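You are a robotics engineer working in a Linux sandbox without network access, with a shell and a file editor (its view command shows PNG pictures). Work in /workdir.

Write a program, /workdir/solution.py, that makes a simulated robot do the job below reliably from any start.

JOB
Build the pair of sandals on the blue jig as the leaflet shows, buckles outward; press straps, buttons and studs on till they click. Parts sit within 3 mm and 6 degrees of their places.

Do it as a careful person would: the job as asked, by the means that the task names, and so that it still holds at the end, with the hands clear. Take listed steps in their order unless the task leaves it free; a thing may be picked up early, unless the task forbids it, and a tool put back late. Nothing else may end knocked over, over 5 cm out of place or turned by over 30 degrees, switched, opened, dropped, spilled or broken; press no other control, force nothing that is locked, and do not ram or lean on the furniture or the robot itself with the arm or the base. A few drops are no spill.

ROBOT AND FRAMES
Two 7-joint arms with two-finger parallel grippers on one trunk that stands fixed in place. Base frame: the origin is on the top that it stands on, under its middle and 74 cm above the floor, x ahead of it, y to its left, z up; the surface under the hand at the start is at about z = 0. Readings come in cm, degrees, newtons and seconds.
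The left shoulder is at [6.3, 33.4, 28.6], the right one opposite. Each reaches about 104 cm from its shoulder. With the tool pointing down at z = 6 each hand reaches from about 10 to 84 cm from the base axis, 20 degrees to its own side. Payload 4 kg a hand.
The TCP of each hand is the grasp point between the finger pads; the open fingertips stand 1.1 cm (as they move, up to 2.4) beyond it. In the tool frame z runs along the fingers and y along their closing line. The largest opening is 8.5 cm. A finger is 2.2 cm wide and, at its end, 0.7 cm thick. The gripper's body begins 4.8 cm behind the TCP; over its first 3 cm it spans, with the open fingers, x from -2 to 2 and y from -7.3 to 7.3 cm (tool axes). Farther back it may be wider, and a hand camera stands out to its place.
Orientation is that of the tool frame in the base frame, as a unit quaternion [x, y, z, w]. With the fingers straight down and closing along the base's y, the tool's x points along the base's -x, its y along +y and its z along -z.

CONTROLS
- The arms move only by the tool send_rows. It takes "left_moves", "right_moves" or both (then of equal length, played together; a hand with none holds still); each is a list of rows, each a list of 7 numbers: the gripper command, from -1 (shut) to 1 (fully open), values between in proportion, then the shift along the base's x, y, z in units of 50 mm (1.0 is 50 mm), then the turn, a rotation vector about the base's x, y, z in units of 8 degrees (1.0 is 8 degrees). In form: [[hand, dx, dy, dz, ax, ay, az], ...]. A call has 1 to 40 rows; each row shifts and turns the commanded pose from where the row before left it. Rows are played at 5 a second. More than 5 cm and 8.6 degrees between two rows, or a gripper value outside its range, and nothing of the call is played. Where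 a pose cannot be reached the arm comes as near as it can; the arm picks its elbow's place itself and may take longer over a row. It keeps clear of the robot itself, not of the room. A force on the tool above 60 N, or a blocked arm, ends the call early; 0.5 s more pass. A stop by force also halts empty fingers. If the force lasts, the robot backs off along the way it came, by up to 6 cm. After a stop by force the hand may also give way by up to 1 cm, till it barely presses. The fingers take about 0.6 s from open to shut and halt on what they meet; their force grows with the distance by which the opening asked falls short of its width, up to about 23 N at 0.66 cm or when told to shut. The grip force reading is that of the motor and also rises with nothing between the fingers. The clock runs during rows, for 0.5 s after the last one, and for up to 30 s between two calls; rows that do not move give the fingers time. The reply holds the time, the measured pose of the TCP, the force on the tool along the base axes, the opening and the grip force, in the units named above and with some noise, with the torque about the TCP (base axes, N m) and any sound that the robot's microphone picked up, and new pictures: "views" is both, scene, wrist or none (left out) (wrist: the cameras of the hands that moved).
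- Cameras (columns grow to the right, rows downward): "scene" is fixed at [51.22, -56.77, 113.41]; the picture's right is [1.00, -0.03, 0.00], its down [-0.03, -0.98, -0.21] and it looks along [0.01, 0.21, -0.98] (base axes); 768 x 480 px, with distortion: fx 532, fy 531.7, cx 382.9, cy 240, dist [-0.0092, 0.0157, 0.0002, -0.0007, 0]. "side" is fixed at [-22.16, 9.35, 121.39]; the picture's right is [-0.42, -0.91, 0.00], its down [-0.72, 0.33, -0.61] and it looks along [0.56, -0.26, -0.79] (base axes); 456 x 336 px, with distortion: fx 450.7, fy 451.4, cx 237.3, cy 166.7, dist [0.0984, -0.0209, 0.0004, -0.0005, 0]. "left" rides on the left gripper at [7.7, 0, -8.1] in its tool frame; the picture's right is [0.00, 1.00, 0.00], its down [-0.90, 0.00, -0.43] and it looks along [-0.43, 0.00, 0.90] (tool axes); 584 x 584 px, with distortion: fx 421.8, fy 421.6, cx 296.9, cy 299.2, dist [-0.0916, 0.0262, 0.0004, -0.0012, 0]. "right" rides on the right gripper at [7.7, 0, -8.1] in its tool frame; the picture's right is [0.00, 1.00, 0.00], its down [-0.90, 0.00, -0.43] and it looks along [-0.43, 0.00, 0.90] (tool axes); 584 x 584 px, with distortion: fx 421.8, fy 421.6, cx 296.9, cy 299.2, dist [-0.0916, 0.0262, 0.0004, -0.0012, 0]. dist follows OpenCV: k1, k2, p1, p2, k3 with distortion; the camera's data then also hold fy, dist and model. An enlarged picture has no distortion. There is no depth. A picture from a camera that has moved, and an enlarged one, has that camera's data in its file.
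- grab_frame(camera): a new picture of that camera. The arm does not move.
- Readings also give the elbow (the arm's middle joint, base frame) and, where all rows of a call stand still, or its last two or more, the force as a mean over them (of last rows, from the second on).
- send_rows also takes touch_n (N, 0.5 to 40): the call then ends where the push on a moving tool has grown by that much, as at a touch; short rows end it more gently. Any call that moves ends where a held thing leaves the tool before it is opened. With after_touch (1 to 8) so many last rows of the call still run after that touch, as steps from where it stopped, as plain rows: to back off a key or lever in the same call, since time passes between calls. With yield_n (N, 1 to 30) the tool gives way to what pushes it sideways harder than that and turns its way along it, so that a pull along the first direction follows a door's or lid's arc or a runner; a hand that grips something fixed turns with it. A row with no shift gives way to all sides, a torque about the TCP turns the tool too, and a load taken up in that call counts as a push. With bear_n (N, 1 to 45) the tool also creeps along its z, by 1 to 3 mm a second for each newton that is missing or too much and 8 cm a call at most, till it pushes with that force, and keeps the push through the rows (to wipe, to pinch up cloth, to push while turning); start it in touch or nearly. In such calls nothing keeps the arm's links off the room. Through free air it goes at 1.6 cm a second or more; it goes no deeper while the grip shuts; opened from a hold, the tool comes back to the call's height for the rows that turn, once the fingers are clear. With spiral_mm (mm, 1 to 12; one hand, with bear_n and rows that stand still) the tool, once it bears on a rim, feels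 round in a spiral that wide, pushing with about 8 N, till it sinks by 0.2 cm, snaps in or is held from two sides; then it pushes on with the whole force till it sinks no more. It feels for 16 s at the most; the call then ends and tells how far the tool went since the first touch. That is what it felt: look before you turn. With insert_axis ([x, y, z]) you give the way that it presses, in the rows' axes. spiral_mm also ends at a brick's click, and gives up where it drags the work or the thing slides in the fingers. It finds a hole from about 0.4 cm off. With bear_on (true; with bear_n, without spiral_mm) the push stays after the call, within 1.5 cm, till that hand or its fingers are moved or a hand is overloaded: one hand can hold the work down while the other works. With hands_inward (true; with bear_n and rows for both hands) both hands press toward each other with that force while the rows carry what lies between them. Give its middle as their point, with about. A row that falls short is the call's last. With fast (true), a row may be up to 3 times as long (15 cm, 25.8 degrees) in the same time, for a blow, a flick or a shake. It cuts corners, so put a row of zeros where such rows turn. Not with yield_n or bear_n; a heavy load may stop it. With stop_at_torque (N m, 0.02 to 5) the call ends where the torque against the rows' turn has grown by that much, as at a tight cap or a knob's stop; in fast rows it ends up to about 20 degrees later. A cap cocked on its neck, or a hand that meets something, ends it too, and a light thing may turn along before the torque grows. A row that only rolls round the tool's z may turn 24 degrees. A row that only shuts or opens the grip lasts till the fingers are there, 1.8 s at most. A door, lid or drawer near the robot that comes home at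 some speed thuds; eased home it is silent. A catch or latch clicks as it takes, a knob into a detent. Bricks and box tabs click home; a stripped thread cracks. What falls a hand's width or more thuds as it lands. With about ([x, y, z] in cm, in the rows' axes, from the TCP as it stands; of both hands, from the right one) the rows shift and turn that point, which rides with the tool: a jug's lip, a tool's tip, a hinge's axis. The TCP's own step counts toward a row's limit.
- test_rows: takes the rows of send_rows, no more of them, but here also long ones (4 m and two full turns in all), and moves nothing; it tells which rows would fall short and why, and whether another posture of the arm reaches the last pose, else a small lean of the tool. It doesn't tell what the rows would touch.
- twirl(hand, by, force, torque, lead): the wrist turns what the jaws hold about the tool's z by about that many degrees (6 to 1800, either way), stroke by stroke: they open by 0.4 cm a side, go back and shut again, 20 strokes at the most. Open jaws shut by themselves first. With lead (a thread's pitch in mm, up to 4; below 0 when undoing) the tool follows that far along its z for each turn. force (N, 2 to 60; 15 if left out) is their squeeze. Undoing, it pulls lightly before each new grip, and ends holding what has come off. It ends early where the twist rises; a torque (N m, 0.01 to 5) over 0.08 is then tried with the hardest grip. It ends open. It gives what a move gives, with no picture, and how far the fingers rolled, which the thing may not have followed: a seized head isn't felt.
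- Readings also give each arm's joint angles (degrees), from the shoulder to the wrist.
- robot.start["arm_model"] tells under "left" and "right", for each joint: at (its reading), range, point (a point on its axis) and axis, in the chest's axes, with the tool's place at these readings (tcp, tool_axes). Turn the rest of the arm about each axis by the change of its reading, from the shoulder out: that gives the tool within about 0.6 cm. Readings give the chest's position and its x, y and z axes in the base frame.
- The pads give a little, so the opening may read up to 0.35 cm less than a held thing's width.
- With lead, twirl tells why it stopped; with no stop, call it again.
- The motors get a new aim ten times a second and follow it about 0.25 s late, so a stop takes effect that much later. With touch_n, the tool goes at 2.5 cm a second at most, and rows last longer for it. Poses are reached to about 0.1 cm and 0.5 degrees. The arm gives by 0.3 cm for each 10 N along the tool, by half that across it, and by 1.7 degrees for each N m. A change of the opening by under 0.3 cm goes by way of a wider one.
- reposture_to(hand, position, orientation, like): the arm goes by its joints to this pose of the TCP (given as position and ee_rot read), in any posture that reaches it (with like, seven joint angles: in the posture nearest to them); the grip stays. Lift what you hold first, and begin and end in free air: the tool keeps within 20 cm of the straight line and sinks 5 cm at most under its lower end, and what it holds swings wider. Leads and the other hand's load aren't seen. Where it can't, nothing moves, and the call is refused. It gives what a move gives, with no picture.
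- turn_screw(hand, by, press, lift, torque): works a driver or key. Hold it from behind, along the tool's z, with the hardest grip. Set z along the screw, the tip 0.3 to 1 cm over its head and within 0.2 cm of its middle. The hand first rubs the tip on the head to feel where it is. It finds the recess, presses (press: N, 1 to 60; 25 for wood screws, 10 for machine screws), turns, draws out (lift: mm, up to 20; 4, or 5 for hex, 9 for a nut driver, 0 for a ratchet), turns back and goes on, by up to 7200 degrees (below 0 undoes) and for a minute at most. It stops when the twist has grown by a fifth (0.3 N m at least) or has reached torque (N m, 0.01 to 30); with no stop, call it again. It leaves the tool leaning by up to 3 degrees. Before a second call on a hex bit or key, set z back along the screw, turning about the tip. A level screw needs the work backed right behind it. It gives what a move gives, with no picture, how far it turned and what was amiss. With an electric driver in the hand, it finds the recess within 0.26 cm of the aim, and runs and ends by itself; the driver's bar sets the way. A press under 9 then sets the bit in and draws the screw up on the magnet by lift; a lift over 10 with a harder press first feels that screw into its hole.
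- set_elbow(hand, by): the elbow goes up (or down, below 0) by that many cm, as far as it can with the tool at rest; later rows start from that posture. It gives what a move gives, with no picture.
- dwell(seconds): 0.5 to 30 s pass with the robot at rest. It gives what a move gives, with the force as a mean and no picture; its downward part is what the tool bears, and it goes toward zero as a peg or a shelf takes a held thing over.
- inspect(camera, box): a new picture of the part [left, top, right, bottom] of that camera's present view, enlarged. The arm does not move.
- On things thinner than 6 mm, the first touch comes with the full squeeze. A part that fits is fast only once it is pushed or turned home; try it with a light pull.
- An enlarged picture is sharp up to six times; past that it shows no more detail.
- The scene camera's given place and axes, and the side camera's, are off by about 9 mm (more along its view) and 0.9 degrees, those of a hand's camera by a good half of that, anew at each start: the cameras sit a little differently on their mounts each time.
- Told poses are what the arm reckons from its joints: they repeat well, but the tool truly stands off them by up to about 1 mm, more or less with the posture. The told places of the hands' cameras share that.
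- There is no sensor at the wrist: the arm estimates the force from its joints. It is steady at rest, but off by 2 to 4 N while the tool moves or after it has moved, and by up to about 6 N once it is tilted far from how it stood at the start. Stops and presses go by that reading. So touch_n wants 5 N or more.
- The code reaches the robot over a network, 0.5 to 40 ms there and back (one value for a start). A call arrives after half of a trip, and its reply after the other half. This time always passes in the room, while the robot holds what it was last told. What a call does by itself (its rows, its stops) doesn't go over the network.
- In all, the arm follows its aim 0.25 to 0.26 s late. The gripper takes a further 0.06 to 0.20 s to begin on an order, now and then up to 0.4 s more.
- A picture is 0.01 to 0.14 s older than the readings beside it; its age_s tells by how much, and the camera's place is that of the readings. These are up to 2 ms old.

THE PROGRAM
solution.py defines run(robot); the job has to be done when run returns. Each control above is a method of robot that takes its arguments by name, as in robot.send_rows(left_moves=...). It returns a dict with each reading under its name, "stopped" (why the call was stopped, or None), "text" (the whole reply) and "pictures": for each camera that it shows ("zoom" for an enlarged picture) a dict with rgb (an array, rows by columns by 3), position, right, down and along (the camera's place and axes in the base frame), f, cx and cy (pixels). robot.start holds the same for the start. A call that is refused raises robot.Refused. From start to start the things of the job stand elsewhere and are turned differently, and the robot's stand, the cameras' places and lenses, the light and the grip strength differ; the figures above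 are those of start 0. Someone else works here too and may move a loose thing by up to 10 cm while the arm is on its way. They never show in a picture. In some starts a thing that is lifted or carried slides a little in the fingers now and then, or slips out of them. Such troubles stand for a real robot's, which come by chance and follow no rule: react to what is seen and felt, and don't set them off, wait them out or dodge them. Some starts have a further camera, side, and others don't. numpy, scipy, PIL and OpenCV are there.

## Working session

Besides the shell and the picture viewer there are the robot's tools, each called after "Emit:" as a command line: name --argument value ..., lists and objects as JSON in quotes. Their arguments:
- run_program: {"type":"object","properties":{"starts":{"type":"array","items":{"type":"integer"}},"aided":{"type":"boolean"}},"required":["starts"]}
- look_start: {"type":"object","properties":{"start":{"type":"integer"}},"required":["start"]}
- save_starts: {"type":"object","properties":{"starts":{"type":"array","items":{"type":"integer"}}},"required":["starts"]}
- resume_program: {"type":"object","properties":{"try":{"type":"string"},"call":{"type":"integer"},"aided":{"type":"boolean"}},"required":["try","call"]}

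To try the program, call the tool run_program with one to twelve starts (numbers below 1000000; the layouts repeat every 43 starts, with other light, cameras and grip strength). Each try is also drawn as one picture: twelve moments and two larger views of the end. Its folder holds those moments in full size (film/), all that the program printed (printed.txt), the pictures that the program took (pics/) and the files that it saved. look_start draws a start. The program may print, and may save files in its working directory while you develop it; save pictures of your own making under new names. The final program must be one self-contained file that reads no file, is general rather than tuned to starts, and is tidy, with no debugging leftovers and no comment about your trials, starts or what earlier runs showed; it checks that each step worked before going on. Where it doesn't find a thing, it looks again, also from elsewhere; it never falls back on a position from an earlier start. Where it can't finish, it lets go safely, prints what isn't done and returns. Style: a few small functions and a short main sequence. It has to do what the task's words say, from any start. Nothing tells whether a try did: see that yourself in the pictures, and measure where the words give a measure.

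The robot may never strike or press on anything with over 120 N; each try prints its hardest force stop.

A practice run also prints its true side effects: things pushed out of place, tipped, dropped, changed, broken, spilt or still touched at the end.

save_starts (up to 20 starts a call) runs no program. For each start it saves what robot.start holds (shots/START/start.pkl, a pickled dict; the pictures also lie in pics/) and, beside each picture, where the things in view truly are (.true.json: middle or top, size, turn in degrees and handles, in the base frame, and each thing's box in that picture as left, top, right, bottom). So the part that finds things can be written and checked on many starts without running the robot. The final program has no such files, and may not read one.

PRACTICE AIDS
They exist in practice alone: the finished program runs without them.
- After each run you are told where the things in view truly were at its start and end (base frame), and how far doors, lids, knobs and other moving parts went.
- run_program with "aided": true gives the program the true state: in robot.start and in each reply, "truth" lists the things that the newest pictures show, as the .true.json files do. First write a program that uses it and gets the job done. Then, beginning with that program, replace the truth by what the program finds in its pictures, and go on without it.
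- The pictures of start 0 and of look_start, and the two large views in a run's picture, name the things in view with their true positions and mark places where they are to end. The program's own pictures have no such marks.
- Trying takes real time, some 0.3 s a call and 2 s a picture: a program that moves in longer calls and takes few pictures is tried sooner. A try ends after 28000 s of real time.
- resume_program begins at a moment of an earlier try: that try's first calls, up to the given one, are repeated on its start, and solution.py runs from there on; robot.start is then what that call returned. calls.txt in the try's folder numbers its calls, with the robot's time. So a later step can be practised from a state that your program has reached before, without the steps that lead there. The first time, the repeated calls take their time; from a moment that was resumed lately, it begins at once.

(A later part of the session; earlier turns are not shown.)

View /workdir/v/m.png

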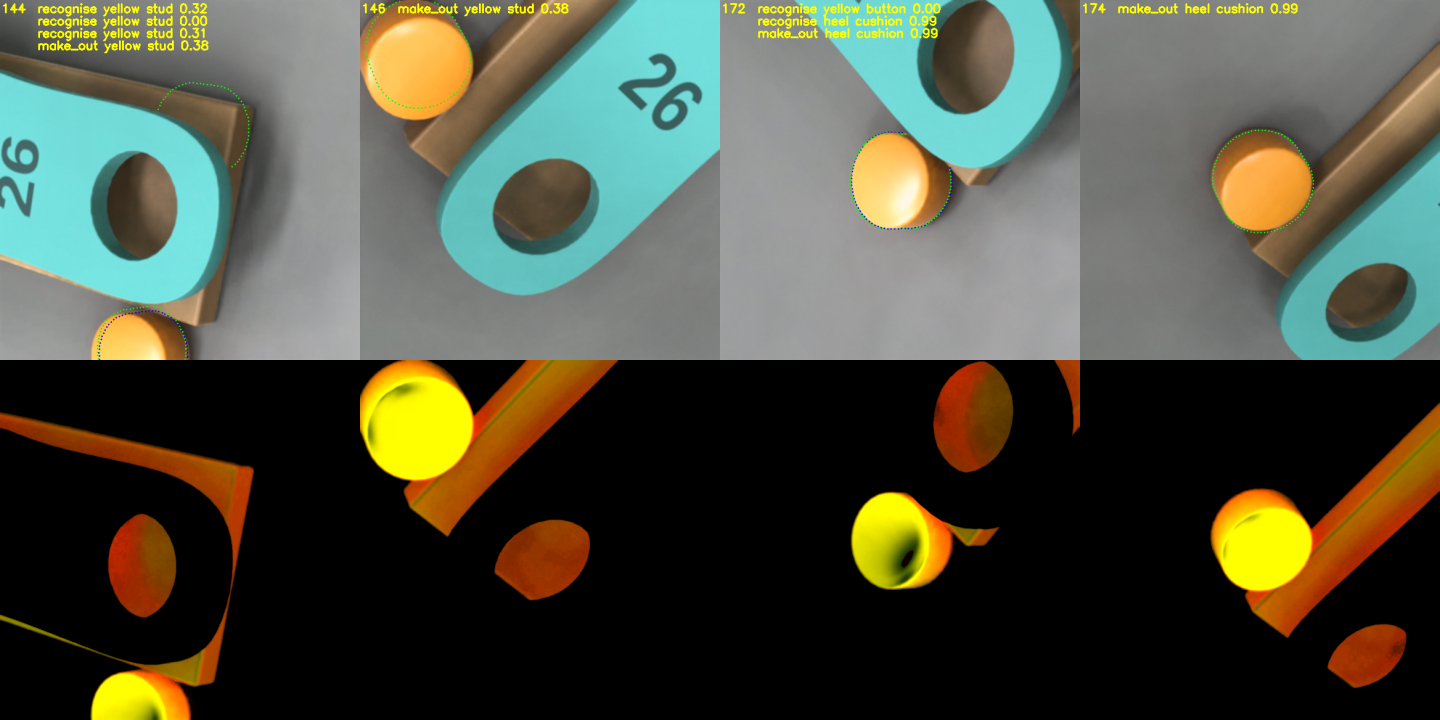

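```bash
cd /workdir && wc -l src/*.py && cat src/a_shapes.py src/b_vision.py
```

```text
  303 src/a_shapes.py
  266 src/b_vision.py
  160 src/c_arm.py
  127 src/d_bench.py
  213 src/e_know.py
  180 src/f_plan.py
  241 src/g_work.py
   96 src/z_dev.py
 1586 total
"""Build a pair of sandals on the blue jig, in the order that the leaflet shows.

Lengths are in cm and angles in degrees. A pose is a 4 x 4 matrix, in the base frame
unless its name says otherwise.
"""
from contextlib import suppress
from dataclasses import dataclass, field, replace
from functools import cached_property, lru_cache
from itertools import product
from operator import itemgetter

import cv2
import numpy as np
from numpy.linalg import inv, norm
from scipy.interpolate import CubicSpline
from scipy.ndimage import gaussian_filter1d
from scipy.optimize import least_squares
from scipy.spatial import KDTree
from scipy.spatial.distance import cdist
from scipy.spatial.transform import Rotation

X, Y, Z = np.eye(3)


class Setback(Exception):
    """A step did not work out as it was tried."""


# ---------------------------------------------------------------- geometry

def frame(shift=(0, 0, 0), turn=(0, 0, 0)):
    """The pose with this origin and this rotation vector."""
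    pose = np.eye(4)
    pose[:3, :3] = cv2.Rodrigues(np.radians(turn))[0]
    pose[:3, 3] = shift
    return pose


def apply(pose, points):
    return np.asarray(points) @ pose[:3, :3].T + pose[:3, 3]


def origin(pose):
    return pose[:3, 3]


def turn_of(pose):
    return Rotation.from_matrix(pose[:3, :3]).as_rotvec(degrees=True)


def lean(pose):
    """How far a pose's z axis is from pointing straight up."""
    return np.degrees(np.arccos(np.clip(pose[2, 2], -1, 1)))


def slant(pose):
    """How far a pose's z axis is from pointing straight down."""
    return 180 - lean(pose)


def raised(pose, height):
    return frame(height * Z) @ pose


def unit(vectors):
    return vectors / (norm(vectors, axis=-1, keepdims=True) + 1e-12)


def heading(angle):
    return np.array([np.cos(np.radians(angle)), np.sin(np.radians(angle)), 0])


def block(low, high):
    return np.array(list(product(*zip(low, high))), float)


def circle(radius, centre, count=32):
    return np.array([centre + radius * heading(a) for a in np.arange(count) * 360 / count])


def lathe(*profile):
    """The corners of a round body, from pairs of radius and height."""
    return np.vstack([circle(radius, height * Z) for radius, height in profile])


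def smooth_loop(points, height, count):
    points = np.vstack([points, points[:1]])
    run = np.r_[0, np.cumsum(norm(np.diff(points, axis=0), axis=1))]
    spline = CubicSpline(run, points, bc_type='periodic')
    return np.c_[spline(np.linspace(0, run[-1], count, endpoint=False)), np.full(count, height)]


# ---------------------------------------------------------------- the parts

@dataclass
class Grip:
    """Where the fingers take a part, in the part's own frame."""
    point: tuple            # midway between the fingertips
    angle: float            # heading of the closing line
    width: float
    span: float = 0.0       # how far to either side the pads have to bear
    mounts: bool = True     # False: good only for bringing the part nearer


@dataclass(eq=False)
class Shape:
    """A kind of thing. Its frame lies under it, y toward the toe, x outward on the right foot."""
    name: str
    colour: str
    solids: list                # convex pieces, as their corners
    rims: np.ndarray = None     # edges of a flat top; without them the silhouette is used
    grips: list = field(default_factory=list)
    period: float = 360         # a turn by this much changes nothing
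    levels: tuple = (0.0,)      # heights at which it is laid out
    buckle: np.ndarray = None

    @cached_property
    def corners(self):
        return np.vstack(self.solids)

    @cached_property
    def centre(self):
        return (self.corners.min(0) + self.corners.max(0)) / 2

    @cached_property
    def size(self):
        return np.ptp(self.corners, axis=0)

    @cached_property
    def mirrored(self):
        flip = np.array([-1, 1, 1])
        return replace(
            self, name=self.name.replace('right', 'left'),
            solids=[solid * flip for solid in self.solids],
            rims=None if self.rims is None else self.rims * np.r_[flip, flip, 1],
            grips=[replace(g, point=g.point * flip, angle=-g.angle) for g in self.grips],
            buckle=None if self.buckle is None else self.buckle * flip)


def rim(loop, wall=0.0, offset=0.0):
    """Rows of point, outward normal and depth of like-coloured wall; holes run clockwise."""
    outward = unit(np.cross(np.roll(loop, -1, 0) - np.roll(loop, 1, 0), Z))
    return np.c_[loop + offset * outward, outward, np.full(len(loop), wall)]


def oblong(centre, width, length, spacing):
    corners = centre + np.array([[1, -1, 0], [1, 1, 0], [-1, 1, 0], [-1, -1, 0]]) * [width / 2, length / 2, 0]
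    return np.vstack([np.linspace(a, b, round(norm(b - a) / spacing), endpoint=False)
                      for a, b in zip(corners, np.roll(corners, -1, 0))])


def slabs(loop):
    """Convex slices of the body under a flat outline."""
    cuts = np.linspace(loop[:, 1].min(), loop[:, 1].max(), 8)
    tops = [loop[(loop[:, 1] > a - 0.2) & (loop[:, 1] < b + 0.2)] for a, b in zip(cuts, cuts[1:])]
    return [np.vstack([top, top * [1, 1, 0]]) for top in tops]


def section(centre, across, along, width, thickness=0.35, bevel=0.09):
    """The bevelled cross-section of a strap."""
    return np.array([centre + i * (thickness / 2 - a) * across + j * (width / 2 - b) * along
                     for i, j, (a, b) in product((1, -1), (1, -1), ((bevel, 0), (0, bevel)))])


def band(path, along, width):
    across = unit(np.cross(np.gradient(path, axis=0), along))
    cuts = [section(point, normal, along, width) for point, normal in zip(path, across)]
    return [np.vstack(pair) for pair in zip(cuts, cuts[1:])]


def leg(foot, across, along, width, height):
    return np.vstack([section(foot, across, along, width - 0.18, 0.18, 0.04),
                      section(foot + 0.25 * Z, across, along, width),
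                      section(foot + height * Z, across, along, width)])


def half_oval(power):
    angle = np.linspace(0, np.pi, 19)
    radius = (abs(np.cos(angle)) ** power + np.sin(angle) ** power) ** (-1 / power)
    return radius * np.cos(angle), radius * np.sin(angle)


JIG_LINE = np.array([
    [0.09, -8.59], [1.61, -8.28], [2.64, -7.29], [3.13, -5.2], [3.12, -2.8], [3.34, -0.41], [3.81, 1.99],
    [4.01, 3.82], [3.58, 6.1], [2.59, 7.97], [1.03, 8.99], [-0.65, 9.23], [-2.28, 8.56], [-3.34, 6.9],
    [-3.69, 4.71], [-3.48, 2.62], [-2.92, 0.22], [-2.76, -2.19], [-2.84, -4.89], [-2.5, -7.12], [-1.45, -8.26]])
SOLE_LINE = np.array([
    [-0.15, -9.02], [1.43, -8.71], [2.49, -7.68], [2.97, -5.55], [2.97, -3.14], [3.19, -0.76], [3.68, 1.64],
    [3.88, 3.47], [3.5, 5.77], [2.53, 7.67], [0.97, 8.76], [-0.76, 9.01], [-2.45, 8.34], [-3.5, 6.62],
    [-3.85, 4.42], [-3.64, 2.33], [-3.08, -0.08], [-2.94, -2.49], [-3.03, -5.19], [-2.75, -7.43], [-1.72, -8.65]])
BED_LINE = np.array([
    [-0.05, -8.05], [1.17, -7.76], [1.8, -6.91], [2.02, -5.4], [2.03, -3.4], [2.18, -1.2], [2.56, 0.71],
    [2.98, 3.2], [2.66, 5.48], [1.85, 7.05], [0.8, 7.83], [-0.6, 8.05], [-1.8, 7.55], [-2.52, 6.29],
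    [-2.83, 4.3], [-2.59, 2.3], [-2.05, 0.11], [-1.91, -2.2], [-2.0, -4.6], [-1.97, -6.6], [-1.35, -7.72]])
SLOTS = [(-3.236, 4.518), (3.252, 3.694), (-2.412, -0.274), (2.496, -1.095), (-2.433, -4.824), (2.388, -5.341)]
POCKET = np.array([-0.005, -5.87, 0])


def jig_shape():
    line = smooth_loop(JIG_LINE + [6, 0], 1.0, 90)
    rims = [rim(loop[::way], offset=-0.118) for loop in (line, line * [-1, 1, 1]) for way in (1, -1)]
    rims.append(rim(oblong([0, 0.25, 0.86], 24.6, 22.6, 1.5), wall=0.86))
    return Shape('jig', 'blue', [block((-12.3, -11.05, 0), (12.3, 11.55, 1.0))], np.vstack(rims))


def sole_shape():
    loop = smooth_loop(SOLE_LINE, 1.7, 200)
    slots = [oblong([x, y, 1.7], 0.46, 1.6, 0.12) for x, y in SLOTS] + [oblong([-0.035, -8.381, 1.7], 1.3, 0.46, 0.12)]
    rims = np.vstack([rim(loop - 0.05 * Z)] + [rim(slot[::-1]) for slot in slots])
    return Shape('right sole', 'white', slabs(loop), rims, [Grip((0.02, y, 0.6), 0, 6.1, 0.5) for y in (-3, -4.3)])


def footbed_shape():
    loop = smooth_loop(BED_LINE, 0.6, 240)
    x, y = loop[:, 0], loop[:, 1]
    loop[:, 0] = np.clip(x, np.where(y < 0.85, -2.01, x), np.where(y < 0, 2.19, np.inf))
    holes = circle(1.19, POCKET + 0.6 * Z, 48), circle(0.37, [-0.24, 6.51, 0.6], 16)
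    rims = np.vstack([rim(loop, 0.6)] + [rim(hole[::-1], 0.6) for hole in holes])
    return Shape('right footbed', 'teal', slabs(loop), rims, [Grip((0.04, -3.4, 0.15), 0, 4.15, 0.5)], levels=(1.7, 0.0))


def arch_shape(name, half_span, crown, post):
    x, z = half_oval(2.66)
    x, z = np.r_[1, x, -1], np.r_[1.35, 1.73 + (crown - 1.73) * z, 1.35]
    foot = np.array([half_span, -0.405, 0])
    solids = band(np.outer(x, foot) + np.outer(z, Z), Y, 1.8)
    solids += [leg(foot, X, Y, 1.48, 1.35), leg(-foot, X, Y, 1.48, 1.35), lathe((0.7, crown), (0.7, crown + 0.25)),
               lathe((0.24, crown + 0.25), (0.24, post - 0.2), (0.17, post))]
    skew = np.degrees(np.arctan2(foot[1], foot[0]))
    grips = [Grip((0.14, 0, 1.3), 0, 2 * half_span + 0.61, 0.3), Grip((0, 0, crown - 0.8), 90 + skew, 1.8, 0.5, False)]
    grips += [Grip((0, 0, crown + 0.45), a, 0.48, mounts=False) for a in range(0, 180, 20)]
    return Shape(name, 'pink', solids, grips=grips, buckle=foot + [0.25, 0, 1.95])


def heel_shape():
    x, y = half_oval(2.14)
    foot, back = np.array([2.42, -0.26, 0]), np.array([-0.015, -3.3, 0])
    path = np.vstack([foot + 0.75 * Y, np.c_[2.41 * x, -0.64 - 2.66 * y, 0 * x], 0.75 * Y - foot]) + 4.4 * Z
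    solids = band(path, Z, 1.6) + [leg(foot, X, Y, 1.48, 4.4), leg(-foot, X, Y, 1.48, 4.4), leg(back, Y, X, 1.18, 4.4)]
    grips = [Grip((0.14, -0.2, 2.8), 0, 5.44, 0.3)]
    grips += [Grip(path[k] - 0.6 * Z, 10 - 10 * k, 0.5, 0.3, False) for k in (6, 8, 10, 12, 14, 19)]
    return Shape('right heel strap', 'pink', solids, grips=grips, buckle=foot + [0.25, 0, 4.4])


def flower_shape(name, colour, reach, petal):
    leaf = lathe((petal, 0), (petal, 0.29), (petal - 0.14, 0.48))
    solids = [leaf + reach * heading(a) for a in range(0, 360, 60)] + [lathe((reach, 0), (reach, 0.48))]
    grips = [Grip((0, 0, 0.05), a, np.sqrt(3) * reach + 2 * petal, reach / 2) for a in (30, 90, 150)]
    grips += [Grip((0, 0, 0.05), a, 2 * reach + 2 * petal, mounts=False) for a in (0, 60, 120)]
    return Shape(name, colour, solids, grips=grips, period=60, levels=(1.7, 0.0))


def round_shape(name, colour, grip_height, *profile):
    width = 2 * max(radius for radius, _ in profile)
    grips = [Grip((0, 0, grip_height), a, width) for a in range(0, 180, 30)]
    return Shape(name, colour, [lathe(*profile)], grips=grips, period=30)


def cap_shape(name, colour, radius):
    return round_shape(name, colour, 0.3, (radius, 0), (radius, 0.85), (0.83 * radius, 1.08), (0.3 * radius, 1.21))


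def pair(shape):
    return shape.mirrored, shape


WALL = Shape('wall', 'green', [block((-150, 0, 0), (150, 30, 150))], rim(oblong([0, 50, 0], 100, 100, 3))[-31:-1])
LEAFLET = Shape('leaflet', 'white', [block((-22.3, 0, -18), (22.3, 31, 0))], rim(oblong([0, 15.5, 0], 44.6, 31, 3)))
JIG = jig_shape()
SOLES = pair(sole_shape())
CUSHION = round_shape('heel cushion', 'amber', 0.75, (1.0, 0), (1.105, 0.25), (1.105, 1.13), (0.5, 1.29))
FOOTBEDS = pair(footbed_shape())
HEEL_STRAPS = pair(heel_shape())
MIDDLE_STRAPS = pair(arch_shape('right middle strap', 2.465, 5.77, 6.7))
TOE_STRAPS = pair(arch_shape('right toe strap', 3.255, 4.27, 6.2))
ARCHES = MIDDLE_STRAPS + TOE_STRAPS
LARGE_FLOWER = flower_shape('large flower', 'white', 1.08, 0.625)
SMALL_FLOWER = flower_shape('small flower', 'purple', 0.745, 0.437)
BUTTONS = cap_shape('yellow button', 'amber', 0.7), cap_shape('green button', 'green', 0.7)
STUDS = cap_shape('yellow stud', 'amber', 1.0), cap_shape('green stud', 'green', 1.0)
PARTS = [*SOLES, CUSHION, *FOOTBEDS, *HEEL_STRAPS, *MIDDLE_STRAPS, *TOE_STRAPS,
         LARGE_FLOWER, SMALL_FLOWER, *BUTTONS, *STUDS]


@dataclass(eq=False)
class Thing:
    shape: Shape
    pose: np.ndarray
    support: float = 0.0        # the share of its edges that were found where they belong
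    examined: bool = False

    @property
    def centre(self):
        return apply(self.pose, self.shape.centre)

    @property
    def corners(self):
        return apply(self.pose, self.shape.corners)

    def turned(self, turn):
        return replace(self, pose=frame(self.centre, turn) @ frame(-self.centre) @ self.pose)


# ---------------------------------------------------------------- seeing

CAMERA_MOUNT = frame((7.7, 0, -8.1), -25.5 * Y) @ frame(turn=90 * Z)
ON_TABLE, ANYHOW = (2, 2, 0, 0, 0, 20), (1, 1, 1, 15, 15, 15)
HUES = {'pink': (312, 358), 'amber': (20, 72), 'green': (95, 152),
        'teal': (156, 188), 'blue': (192, 230), 'purple': (248, 304)}


def sample(image, pixels):
    """The image's values at these pixels; NaN outside of it."""
    grid = pixels.reshape(len(pixels), -1, 2).astype(np.float32)
    values = cv2.remap(image, grid, None, cv2.INTER_LINEAR, borderValue=np.nan)
    return values.reshape(pixels.shape[:-1] + image.shape[2:])


def paint(image, pixels, value):
    hull = cv2.convexHull(np.clip(16 * pixels, -3e5, 3e5).round().astype(np.int32))
    cv2.fillConvexPoly(image, hull, float(value), shift=4)


def colour_gains(rgb):
    """Factors that make the table grey."""
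    pixels = rgb[::4, ::4].reshape(-1, 3) + 1.0
    pixels = pixels[(pixels.max(1) > 70) & (pixels.max(1) < 240)]
    dullness = pixels.min(1) / pixels.max(1)
    grey = np.median(unit(pixels[dullness >= np.median(dullness)]), axis=0)
    return grey.mean() / grey


class View:
    """An undistorted picture, the pose of its camera and the fingers that stand before it."""

    def __init__(self, picture, arm=None):
        rgb = np.asarray(picture['rgb'])
        self.gains = arm.gains if arm and arm.gains is not None else colour_gains(rgb)
        self.rgb = cv2.GaussianBlur((rgb * self.gains / 255).astype(np.float32), (0, 0), 0.8)
        self.focal = picture['f']
        self.middle = np.array([picture['cx'], picture['cy']]) - 0.5
        axes = np.array([picture['right'], picture['down'], picture['along']], float).T
        self.tool = frame(np.add(picture['position'], arm.offset if arm else 0), turn_of(axes)) @ inv(CAMERA_MOUNT)
        self.fingers = [apply(self.tool, piece) for piece in finger_blocks(arm.gap)] if arm else []
        self.arm, self.channels = arm, {}

    @property
    def pose(self):
        return self.tool @ (self.arm.mount if self.arm else CAMERA_MOUNT)

    def project(self, points):
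        local = apply(inv(self.pose), points)
        return self.middle + self.focal * local[..., :2] / np.maximum(local[..., 2:], 0.5)

    def on_level(self, pixels, height):
        rays = np.insert((pixels - self.middle) / self.focal, 2, 1, axis=-1) @ self.pose[:3, :3].T
        return origin(self.pose) + rays * (height - self.pose[2, 3]) / np.minimum(rays[..., 2:], -0.01)

    def scale(self, point):
        """Pixels to the cm at this point."""
        return self.focal / max(apply(inv(self.pose), point)[2], 1)

    def blank(self, value=0):
        return np.full(self.rgb.shape[:2], value, np.float32)

    def channel(self, colour):
        """How much each pixel has this colour, from 0 to 1."""
        if colour not in self.channels:
            hue, saturation, value = cv2.split(cv2.cvtColor(self.rgb, cv2.COLOR_RGB2HSV))
            if colour == 'white':
                share = value * np.clip(1.1 - 2 * saturation, 0, 1)
                share = np.clip(share / np.percentile(share, 99.7), 0, 1)
            else:
                low, high = HUES[colour]
                off = abs((hue - (low + high) / 2 + 180) % 360 - 180) - (high - low) / 2
                share = (np.clip(0.5 - off / 8, 0, 1) * np.clip((saturation - 0.08) / 0.55, 0, 1)
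                         * np.clip(saturation * value / 0.06 - 0.5, 0, 1))
            self.channels[colour] = share.astype(np.float32)
        return self.channels[colour]


class Sight:
    """A view in one colour, with what the fingers and the other things hide in it."""

    def __init__(self, view, colour, others=()):
        self.view, self.colour, self.image = view, colour, view.channel(colour)
        self.height, self.alike = view.blank(-9), view.blank()
        pieces = [(apply(thing.pose, solid), thing.shape.colour) for thing in others for solid in thing.shape.solids]
        for piece, tint in sorted(pieces, key=lambda entry: entry[0][:, 2].max()):
            pixels = view.project(piece)
            paint(self.height, pixels, piece[:, 2].max())
            paint(self.alike, pixels, tint == colour)
        for finger in view.fingers:
            paint(self.height, view.project(finger), 99)
        self.height, self.alike = (cv2.dilate(image, np.ones((7, 7))) for image in (self.height, self.alike))

    def rim_points(self, thing):
        rims = thing.shape.rims
        points, outward = apply(thing.pose, rims[:, :3]), rims[:, 3:6] @ thing.pose[:3, :3].T
        wall_shows = ((origin(self.view.pose) - points) * outward).sum(1) > 0
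        points = points - np.outer(rims[:, 6] * wall_shows, thing.pose[:3, 2])
        ahead = points + 0.01 * np.cross(outward, thing.pose[:3, 2])
        return points, unit(self.view.project(ahead) - self.view.project(points))[:, ::-1] * [1, -1]

    def silhouette_points(self, thing):
        own, points, normals = self.view.blank(-99), [], []
        spacing = max(1.5, 0.08 * self.view.scale(thing.centre))
        for piece in sorted((apply(thing.pose, solid) for solid in thing.shape.solids), key=lambda p: p[:, 2].max()):
            pixels = self.view.project(piece)
            paint(own, pixels, piece[:, 2].max())
            ring = cv2.convexHull(pixels.astype(np.float32), returnPoints=False)[:, 0]
            ring = np.r_[ring, ring[0]]
            sides = np.diff(pixels[ring], axis=0)
            run = np.r_[0, np.cumsum(norm(sides, axis=1))]
            index, part = np.divmod(np.interp(np.arange(0, run[-1], spacing), run, np.arange(len(run))), 1)
            index, part = index.astype(int), part[:, None]
            points.append(piece[ring[index]] * (1 - part) + piece[ring[index + 1]] * part)
            normals.append(unit(sides[index])[:, ::-1] * [1, -1])
        points, normals = np.vstack(points), np.vstack(normals)
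        outer = sample(own - self.height, self.view.project(points) + 1.5 * normals) < -0.01
        return points[outer], normals[outer]

    def contour(self, thing):
        """The points of the thing's outline that should show, and their normals in the picture."""
        points, normals = self.silhouette_points(thing) if thing.shape.rims is None else self.rim_points(thing)
        if len(points) == 0:
            return points, normals
        pixels = self.view.project(points) + 2 * normals
        shows = (sample(self.height, pixels) < points[:, 2] + 0.1) & (sample(self.alike, pixels) < 0.5)
        return points[shows], normals[shows]

    def edges(self, thing, reach):
        """Outline points, for each the plane from the camera through the nearest edge, and if there is one."""
        points, normals = self.contour(thing)
        if len(points) == 0:
            return points, points, np.zeros(0, bool)
        view = self.view
        reach = max(reach * view.scale(thing.centre), 3)
        step = max(reach / 20, 0.7)
        offsets = step * np.arange(-22, 23)
        pixels = view.project(points)
        profiles = sample(self.image, pixels[:, None] + normals[:, None] * offsets[:, None])
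        fall = np.nan_to_num(-gaussian_filter1d(profiles, max(1, 1.3 / step), order=1)) * max(1, 1.5 / step)
        peaks = (fall[:, 1:-1] >= fall[:, :-2]) & (fall[:, 1:-1] > fall[:, 2:]) & (abs(offsets[1:-1]) <= reach)
        merit = np.minimum(fall[:, 1:-1], 0.12) * (peaks & (fall[:, 1:-1] > 0.03)) / (1 + 2 * (offsets[1:-1] / reach) ** 2)
        rows, best = np.arange(len(points)), merit.argmax(1) + 1
        before, at, after = (fall[rows, best + k] for k in (-1, 0, 1))
        shift = offsets[best] + step * np.clip((before - after) / (2 * (before - 2 * at + after) - 1e-9), -1, 1)
        found = (pixels + normals * shift[:, None] - view.middle) / view.focal
        planes = unit(np.c_[normals, -(normals * found).sum(1)]) @ view.pose[:3, :3].T
        return points, planes, merit.max(1) > 0

    def support(self, thing):
        """The share of the thing's outline at which the picture has an edge."""
        tolerance = max(0.05, 1.0 / self.view.scale(thing.centre))
        points, planes, found = self.edges(thing, 2 * tolerance)
        near = abs(((points - origin(self.view.pose)) * planes).sum(1)) < tolerance
        return (found & near).sum() / max(len(points), 12)

    def blobs(self):
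        """Patches of the colour that no known thing explains: mask, middle pixel and area in cm²."""
        mask = (self.image > (0.78 if self.colour == 'white' else 0.38)) & (self.view.rgb.max(2) > 0.28)
        mask &= (self.alike < 0.5) & (self.height < 99)
        count, labels, stats, middles = cv2.connectedComponentsWithStats(mask.astype(np.uint8))
        for k in range(1, count):
            area = stats[k, cv2.CC_STAT_AREA] / self.view.scale(self.view.on_level(middles[k], 1)) ** 2
            if area > 0.6 and stats[k, cv2.CC_STAT_AREA] > 25:
                yield (labels == k).astype(np.float32), middles[k], area


def fit(thing, sights, slack, reach, axes=np.eye(4)):
    """The thing, moved till its outline lies on the edges in the pictures.

    slack tells how far it is likely to be off: along the given axes, then about them.
    A seventh unknown lets the outline swell or shrink a little, as light and colour make it seem to.
    """
    pivot = frame(thing.centre, turn_of(axes))
    start, twist = inv(pivot) @ thing.pose, np.zeros(7)
    stiffness = 1 / (np.r_[slack, 0.03] + 1e-4) ** 2
    for span in np.geomspace(reach, 0.1, 6):
        normal, pull = np.diag(stiffness), -stiffness * twist
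        for sight in sights:
            points, planes, found = sight.edges(thing, span)
            misses = ((points - origin(sight.view.pose)) * planes).sum(1) + twist[6]
            levers = np.radians(np.cross(points - thing.centre, planes))
            slopes = np.c_[planes @ axes[:3, :3], levers @ axes[:3, :3], np.ones(len(points))]
            blur = max(span / 3, 0.7 / sight.view.scale(thing.centre))
            weights = found / (1 + (misses / blur) ** 2) * 3e4 / max(len(points), 30)
            normal += slopes.T * weights @ slopes
            pull -= slopes.T * weights @ misses
        twist += np.linalg.solve(normal, pull)
        thing = replace(thing, pose=pivot @ frame(twist[:3], twist[3:6]) @ start)
    return replace(thing, support=min(sight.support(thing) for sight in sights))


def fit_both(thing, sights, slack, reach):
    """A fit to several views, whose support allows for small errors in the cameras' places."""
    thing = fit(thing, sights, slack, reach)
    return replace(thing, support=min(fit(thing, [sight], (0.05, 0.05, 0, 0, 0, 0), 0.12).support for sight in sights))


def overlay(view, shape, lie, mask, middle):
    """The shape laid over a patch as it lies in this pose, and how well it covers the patch."""
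    thing = Thing(shape, lie)
    thing.pose = frame(view.on_level(middle, thing.centre[2]) - thing.centre) @ lie
    zoom = 56 / (norm(shape.size) * view.scale(thing.centre))
    warp = np.c_[zoom * np.eye(2), 48 - zoom * middle]
    patch, stencil = cv2.warpAffine(mask, warp, (96, 96)), np.zeros((64, 64), np.float32)
    pixels = 32 + zoom * (view.project(thing.corners) - middle)
    for piece in np.split(pixels, np.cumsum([len(solid) for solid in shape.solids])[:-1]):
        paint(stencil, piece, 1)
    _, shared, _, corner = cv2.minMaxLoc(cv2.matchTemplate(patch, stencil, cv2.TM_CCORR))
    spot = view.on_level(middle + (np.array(corner) - 16) / zoom, thing.centre[2])
    return Thing(shape, frame(spot - thing.centre) @ thing.pose, shared / (patch.sum() + stencil.sum() - shared))


def best_of(things, count):
    return sorted(things, key=lambda thing: -thing.support)[:count]


def recognise(sight, shapes):
    """For each patch in a sight, the upright thing of these shapes that explains it best."""
    for mask, middle, area in sight.blobs():
        guesses = []
        for shape in shapes:
            for level in shape.levels if 0.04 < area / norm(shape.size) ** 2 < 0.75 else ():
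                turns = range(0, 180 if shape in ARCHES else shape.period, 10 if shape.period > 30 else 30)
                ring = [overlay(sight.view, shape, frame(level * Z, a * Z), mask, middle) for a in turns]
                guesses += [b for a, b, c in zip(np.roll(ring, 1), ring, np.roll(ring, -1))
                            if b.support >= max(a.support, c.support, 0.2)]
        guesses = best_of(guesses, 8)
        fits = [fit(guess, [sight], ON_TABLE, norm(guess.shape.size) / 16)
                for guess in guesses if guess.support > max(0.75 * guesses[0].support, 0.35)]
        if guesses:
            yield max(fits or guesses, key=lambda t: t.support - 0.15 * abs(t.pose[2, 3] - t.shape.levels[0]))


def crossing(views, points):
    """Where the rays from the views' cameras through these points come nearest to each other."""
    eyes = [origin(view.pose) for view in views]
    across = [np.eye(3) - np.outer(ray, ray) for ray in unit(np.subtract(points, eyes))]
    return np.linalg.lstsq(sum(across), sum(a @ eye for a, eye in zip(across, eyes)), rcond=None)[0]


def all_lies(shape):
    """A coarse choice of the ways in which a thing may lie after a fall."""
    for tip in (0, 45, 90, 135, 180) if shape.rims is None else (0, 20):
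        for spin in range(0, 180 if shape in ARCHES else shape.period, 45) if tip % 180 else [0]:
            for yaw in range(0, 360 if tip % 180 else shape.period, 20):
                yield frame(turn=yaw * Z) @ frame(turn=tip * X) @ frame(turn=spin * Z)


def recognise_fallen(sights, shapes):
    """Things that might explain the largest patch of two sights, however high and askew they lie."""
    views = [sight.view for sight in sights]
    patches = [max(sight.blobs(), key=lambda blob: blob[2], default=None) for sight in sights]

    def laid(thing):
        both = [overlay(view, thing.shape, thing.pose, *patch[:2]) for view, patch in zip(views, patches)]
        shift = np.clip(crossing(views, [one.centre for one in both]) - both[0].centre, -8, 8)
        return Thing(thing.shape, frame(shift) @ both[0].pose, np.mean([one.support for one in both]))

    guesses = [laid(Thing(shape, lie)) for shape in shapes if None not in patches for lie in all_lies(shape)]
    for count, step in (24, 16), (12, 8):
        turns = step * np.vstack([np.zeros(3), np.eye(3), -np.eye(3), unit(block((-1, -1, -1), (1, 1, 1)))])
        guesses = [best_of([laid(guess.turned(turn)) for turn in turns], 1)[0] for guess in best_of(guesses, count)]
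    return [fit(guess, sights, ANYHOW, norm(guess.shape.size) / 14) for guess in guesses]
```

```bash
cd /workdir && cat src/c_arm.py src/d_bench.py
```

```text
# ---------------------------------------------------------------- the arms

UPPER_ARM, FOREARM, HAND = 42.08, 31.43, 30.95
JOINT_LOW = np.array([-170, -40, -180, 8, -165, -113, -168])
JOINT_HIGH = np.array([170, 115, 180, 141, 165, 113, 168])
WIDE_OPEN = 8.5


def fingertip(gap):
    """How far the fingertips stand beyond the TCP."""
    return np.sqrt(5.75 ** 2 - (gap / 2 - 0.55) ** 2) - 3.3


def finger_blocks(gap):
    """Pads, their backing and the knuckles, in the tool frame."""
    tip, inner = fingertip(gap), gap / 2
    one = [block((-1.1, inner, tip - 3.75), (1.1, inner + 0.7, tip)),
           block((-1.1, inner + 0.3, tip - 4.2), (1.1, inner + 1.4, tip - 0.65)),
           block((-1.9, inner + 0.3, -7.8), (1.9, inner + 3.1, tip - 4.2))]
    return one + [piece * [1, -1, 1] for piece in one]


@lru_cache(maxsize=None)
def hand_points(gap):
    """Points all over the hand, in the tool frame, and the room that each wants around it."""
    body = [block((-2, -6.3, -9.5), (2, 6.3, -4.8)), block((-5.2, -3.8, -17), (4, 3.8, -8)),
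            block((6.4, -2.2, -11.3), (9.8, 2.2, -8)), block((4, -4.5, -16.3), (7.8, 4.5, -13.5))]
    rows = []
    for pieces, spacing, room in ((finger_blocks(gap), 1.2, 0.3), (body, 2.5, 0.8)):
        for piece in pieces:
            ticks = [np.linspace(a, b, int((b - a) / spacing) + 2) for a, b in zip(piece.min(0), piece.max(0))]
            rows += [(*point, room) for point in product(*ticks)]
    return np.array(rows)


class Arm:
    """One arm with its gripper and camera."""

    def __init__(self, robot, name):
        self.robot, self.name, self.reply = robot, name, robot.start
        side = 1 if name == 'left' else -1
        self.signs = np.array([-side, 1, side, 1, side, 1, side])
        self.shoulder = np.array([6, 33 * side, 28.57])
        self.lens = robot.start['pictures'][name]
        self.offset = origin(self.tool) - origin(View(self.lens).tool)
        self.mount, self.gains = CAMERA_MOUNT, None
        self.aim, self.opening = self.tool, WIDE_OPEN       # as last commanded
        self.load = None                                    # the held part, in the tool frame
        self.clicks = 0                                     # joints heard to snap, less those heard to pop

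    def reading(self, key):
        return np.array(self.reply[f'{self.name}_{key}'], float)

    @property
    def tool(self):
        return frame(self.reading('position'), Rotation.from_quat(self.reading('ee_rot')).as_rotvec(degrees=True))

    @property
    def gap(self):
        return float(np.clip(self.reading('finger_gap'), 0, WIDE_OPEN))

    @property
    def joints(self):
        return self.reading('joint angles') * self.signs

    @property
    def empty(self):
        return self.gap < 0.15 or 'left the tool' in str(self.reply['stopped'])

    def posture(self, tool):
        """The joint angles for a tool pose with the elbow up, or None where it is out of reach."""
        wrist = apply(tool, -HAND * Z) - self.shoulder
        bend = np.arccos(np.clip((wrist @ wrist - UPPER_ARM ** 2 - FOREARM ** 2) / (2 * UPPER_ARM * FOREARM), -1, 1))
        pitch = np.arccos(unit(wrist)[2]) - np.arctan2(FOREARM * np.sin(bend), UPPER_ARM + FOREARM * np.cos(bend))
        swing, pitch, bend = np.degrees([np.arctan2(wrist[1], wrist[0]), pitch, bend])
        rest = frame(turn=-(pitch + bend) * Y) @ frame(turn=-swing * Z) @ tool
        twist, nod, roll = np.degrees([np.arctan2(rest[1, 2], rest[0, 2]), np.arccos(np.clip(rest[2, 2], -1, 1)),
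                                       np.arctan2(-rest[2, 1], rest[2, 0])])
        if abs(twist) > 110:
            twist, nod, roll = twist % 360 - 180, -nod, roll % 360 - 180
        joints = np.array([swing, pitch, 0, bend, twist, nod, roll])
        return joints if np.all((joints > JOINT_LOW) & (joints < JOINT_HIGH)) else None

    def skeleton(self, joints):
        """The tool pose at these joint angles, and balls (place, radius) that cover the links."""
        link, places = frame(self.shoulder), [self.shoulder * [1, 1, 0], self.shoulder]
        for k, length in enumerate((UPPER_ARM, FOREARM, HAND / 2)):
            link = link @ frame(turn=joints[2 * k] * Z) @ frame(turn=joints[2 * k + 1] * Y) @ frame(length * Z)
            places.append(origin(link))
        balls = np.vstack([np.linspace(a, b, 8) for a, b in zip(places, places[1:])])
        return link @ frame(HAND / 2 * Z, (joints[6] + 180) * Z), np.c_[balls, np.repeat([5, 6.5, 6, 5], 8)]

    def note(self, reply, aim):
        """Take in the reply to a move; True if the move ran to its end."""
        self.reply, heard = reply, str(reply.get('heard', ''))
        self.aim = self.tool if reply['stopped'] else aim
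        self.clicks += heard.count('snap') - heard.count('pop')
        if self.load and self.empty:
            raise Setback(f'the {self.load.shape.name} slipped out of the fingers')
        return not reply['stopped']

    def swing(self, joints, halvings=1):
        """Go by the joints to this posture."""
        tool, _ = self.skeleton(joints)
        try:
            reply = self.robot.reposture_to(
                hand=self.name, position=origin(tool).tolist(), like=(joints * self.signs).tolist(),
                orientation=Rotation.from_matrix(tool[:3, :3]).as_quat().tolist())
            if not self.note(reply, tool):
                raise Setback(f'the {self.name} arm met something')
        except self.robot.Refused as refusal:
            if halvings == 0:
                raise Setback(f'the {self.name} arm finds no way') from refusal
            for stop in (self.joints + joints) / 2, joints:
                self.swing(stop, halvings - 1)

    def slide(self, *goals, pace=2.0, **options):
        """Go straight from one tool pose to the next, by at most pace cm a row; True if nothing stopped it."""
        steps = []
        for start, goal in zip((self.aim, *goals), goals):
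            way = np.r_[origin(goal) - origin(start), turn_of(goal @ inv(start))]
            count = int(max(norm(way[:3]) / pace, norm(way[3:]) / 7)) + 1
            steps += [way / count / [5, 5, 5, 8, 8, 8]] * count
        rows = np.insert(steps + [np.zeros(6)], 0, 2 * self.opening / WIDE_OPEN - 1, axis=1).tolist()
        return all(self.note(self.robot.send_rows(**{f'{self.name}_moves': rows[k:k + 40]}, **options), goals[-1])
                   for k in range(0, len(rows), 40))

    def lower(self, depth, touch):
        """Go slowly straight down, till the push has grown by touch newtons."""
        start = self.aim
        self.slide(raised(start, -depth), pace=0.15, touch_n=touch)
        if "row's line" in str(self.reply['stopped']):
            self.aim = raised(start, (self.tool - start)[2, 3])

    def press(self, done, limit):
        """Push down little by little till done() or the push reaches the limit, then ease off."""
        for _ in range(16):
            if done() or self.reading('contact_force')[2] > limit:
                break
            self.lower(0.09, 20)
        self.slide(raised(self.aim, (self.tool - self.aim)[2, 3]))

    def open_to(self, opening):
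        self.opening = min(opening, WIDE_OPEN)
        self.slide(self.aim)

    def picture(self, point, width):
        """A view from the hand's camera of about this width around a point."""
        lens, side = self.lens, len(self.lens['rgb'])
        local = apply(inv(self.tool @ self.mount), point)
        ray = local[:2] / local[2]
        middle = [lens['cx'], lens['cy']] + lens['f'] * ray * (1 + lens['dist'][0] * min(ray @ ray, 1))
        size = int(np.clip(lens['f'] * width / local[2], side / 6, side))
        left, top = np.clip(middle - size / 2, 0, side - size).astype(int).tolist()
        reply = self.robot.inspect(camera=self.name, box=[left, top, left + size, top + size])
        view = View(reply['pictures']['zoom'], self)
        self.gains = view.gains
        return view


# ---------------------------------------------------------------- the workbench

POLE = [Thing(Shape('camera pole', 'black', [block(low, high)]), np.eye(4)) for low, high in (
    ((-4.3, -4.3, 0), (4.3, 4.3, 5)), ((-3, -3, 0), (3, 3, 10)),
    ((-11, -2.7, 9), (7.2, 2.7, 12)), ((-3, -2, 12), (2, 2, 100)))]
REST = np.array([0, 0, 0, 62, 0, 110, 0])
CARRY_HEIGHT = 10.5


def room_around(balls, things):
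    """How far the balls (place, radius) stay from the boxes round the things."""
    if len(things) == 0 or len(balls) == 0:
        return np.inf
    inverse = inv(np.array([thing.pose for thing in things]))
    centres, sizes = np.array([[thing.shape.centre, thing.shape.size] for thing in things]).transpose(1, 0, 2)
    local = balls[:, :3] @ inverse[:, :3, :3].transpose(0, 2, 1) + (inverse[:, :3, 3] - centres)[:, None]
    return (norm(np.maximum(abs(local) - sizes[:, None] / 2, 0), axis=2) - balls[:, 3]).min()


def balls_of(thing):
    return np.insert(thing.corners[::len(thing.shape.corners) // 80 + 1], 3, 0.3, axis=1)


def strain(joints):
    """A cost that grows near the joints' limits, with the elbow drawn back and with the wrist straight."""
    spare = np.minimum(joints - JOINT_LOW, JOINT_HIGH - joints)
    return 3 * (np.maximum(12 - spare, 0).sum() + max(-joints[1], 0) + max(15 - abs(joints[5]), 0))


class Bench:
    """Both arms and all that is known to stand around them."""

    def __init__(self, robot):
        self.robot = robot
        self.arms = [Arm(robot, 'left'), Arm(robot, 'right')]
        self.jig, self.fixtures, self.loose, self.mounted = None, list(POLE), [], []
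        self.clutter = np.zeros((0, 3))     # points where the table is not bare
        self.balked = []                    # tool poses at which a grip failed

    @property
    def clicks(self):
        return sum(arm.clicks for arm in self.arms)

    def things(self, *without):
        return [thing for thing in self.loose + self.mounted if thing not in without]

    def sight(self, view, thing, *extra):
        """What the view shows of one thing among the others."""
        return Sight(view, thing.shape.colour, POLE[:3] + self.things(thing) + list(extra))

    def other(self, arm):
        return self.arms[arm is self.arms[0]]

    def parked(self, arm):
        """The raised posture in which an arm waits, turned aside if the jig lies before it."""
        before_it = self.jig is not None and abs(self.jig.centre[1] - arm.shoulder[1]) < 18
        swing = np.sign(arm.shoulder[1]) * (50 if before_it else -12)
        return np.r_[swing, REST[1:6], np.clip(arm.joints[6], -150, 150)]

    def clearance(self, arm, joints, gap=WIDE_OPEN, load=None, ignore=()):
        """The least room that the arm, with a load in its tool frame, has to spare in a posture."""
        tool, links = arm.skeleton(joints)
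        hand = hand_points(round(gap, 1))
        hand = np.c_[apply(tool, hand[:, :3]), hand[:, 3]]
        if load:
            hand = np.vstack([hand, balls_of(Thing(load.shape, tool @ load.pose))])
        balls = np.vstack([hand, links[12:]])
        near = [t for t in self.things(*ignore) if norm(t.centre - origin(tool)) < 18 + norm(t.shape.size) / 2]
        idle = self.other(arm).skeleton(self.parked(self.other(arm)))[1]
        return min(room_around(balls, self.fixtures), room_around(balls[balls[:, 2] < 12] + [0, 0, 0.3, 0], near),
                   (cdist(balls[:, :3], idle[:, :3]) - idle[:, 3] - balls[:, 3:]).min(),
                   cdist(hand[:, :3], links[:12, :3]).min() - 5.5, balls[balls[:, 3] > 0.5, 2].min() - 0.8)

    def route(self, arm, goal):
        """Postures that lead to the goal, with the arm drawn up as far as things in the way demand."""
        routes = []
        for share in (0, 0.2, 0.5, 1):
            drawn = [q + share * (REST - q) * [0, 1, 1, 1, 1, 1, 0] for q in (arm.joints, goal)]
            for stops in ([[goal]] if share == 0 else [[np.mean(drawn, axis=0), goal], [*drawn, goal]]):
                way = np.vstack([np.linspace(a, b, 10) for a, b in zip([arm.joints] + stops, stops)])
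                rooms = [self.clearance(arm, joints, arm.gap, arm.load) for joints in way]
                if min(rooms) > 0.9 * min(1.5, rooms[0], rooms[-1]) - 0.1:
                    return stops
                routes.append((min(rooms), stops))
        room, stops = max(routes, key=lambda entry: entry[0])
        if room < 0:
            raise Setback(f'the {arm.name} arm has no free way')
        return stops

    def travel(self, arm, joints):
        """Take the arm through free air to a posture, with the other arm out of the way; gently with a load."""
        self.park(self.other(arm))
        for stop in self.route(arm, joints):
            if arm.load:
                arm.slide(*[arm.skeleton(between)[0] for between in np.linspace(arm.joints, stop, 7)[1:]])
            arm.swing(stop)

    def park(self, arm):
        if abs(arm.joints - self.parked(arm)).max() > 20:
            for stop in self.route(arm, self.parked(arm)):
                arm.swing(stop)

    def effort(self, arm, joints):
        """The cost of going to a posture from where the arms are."""
        idle = self.other(arm)
        return abs(joints - arm.joints).max() + abs(idle.joints - self.parked(idle)).max() + strain(joints)

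    def look(self, point, width, distance, dislike, arms=None):
        """Go and look at a point. dislike rates an aim: a pose at the camera with z toward the point."""
        options = []
        for lean, bearing, roll in product((5, 20, 35, 50), range(0, 360, 30), range(0, 360, 30)):
            aim = frame(point, lean * heading(bearing)) @ frame(distance * Z, 180 * heading(roll / 2))
            for arm in arms or self.arms:
                joints = arm.posture(aim @ frame(turn=17 * Y) @ frame(-origin(arm.mount)))
                if joints is not None:
                    options.append((dislike(aim) + self.effort(arm, joints), arm, joints, origin(aim)))
        columns = np.vstack([arm.skeleton(REST)[1][:12, :3] for arm in self.arms])
        for _, arm, joints, eye in sorted(options, key=lambda option: option[0])[:300]:
            ray = np.linspace(point, eye, 20)[2:]
            in_view = room_around(np.insert(ray, 3, 1.5, axis=1), self.fixtures) > 0 and cdist(ray, columns).min() > 6.5
            if in_view and self.clearance(arm, joints) > 2.5:
                with suppress(Setback):
                    self.travel(arm, joints)
                    return arm.picture(point, width)
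        raise Setback('there is no place to look from')
```

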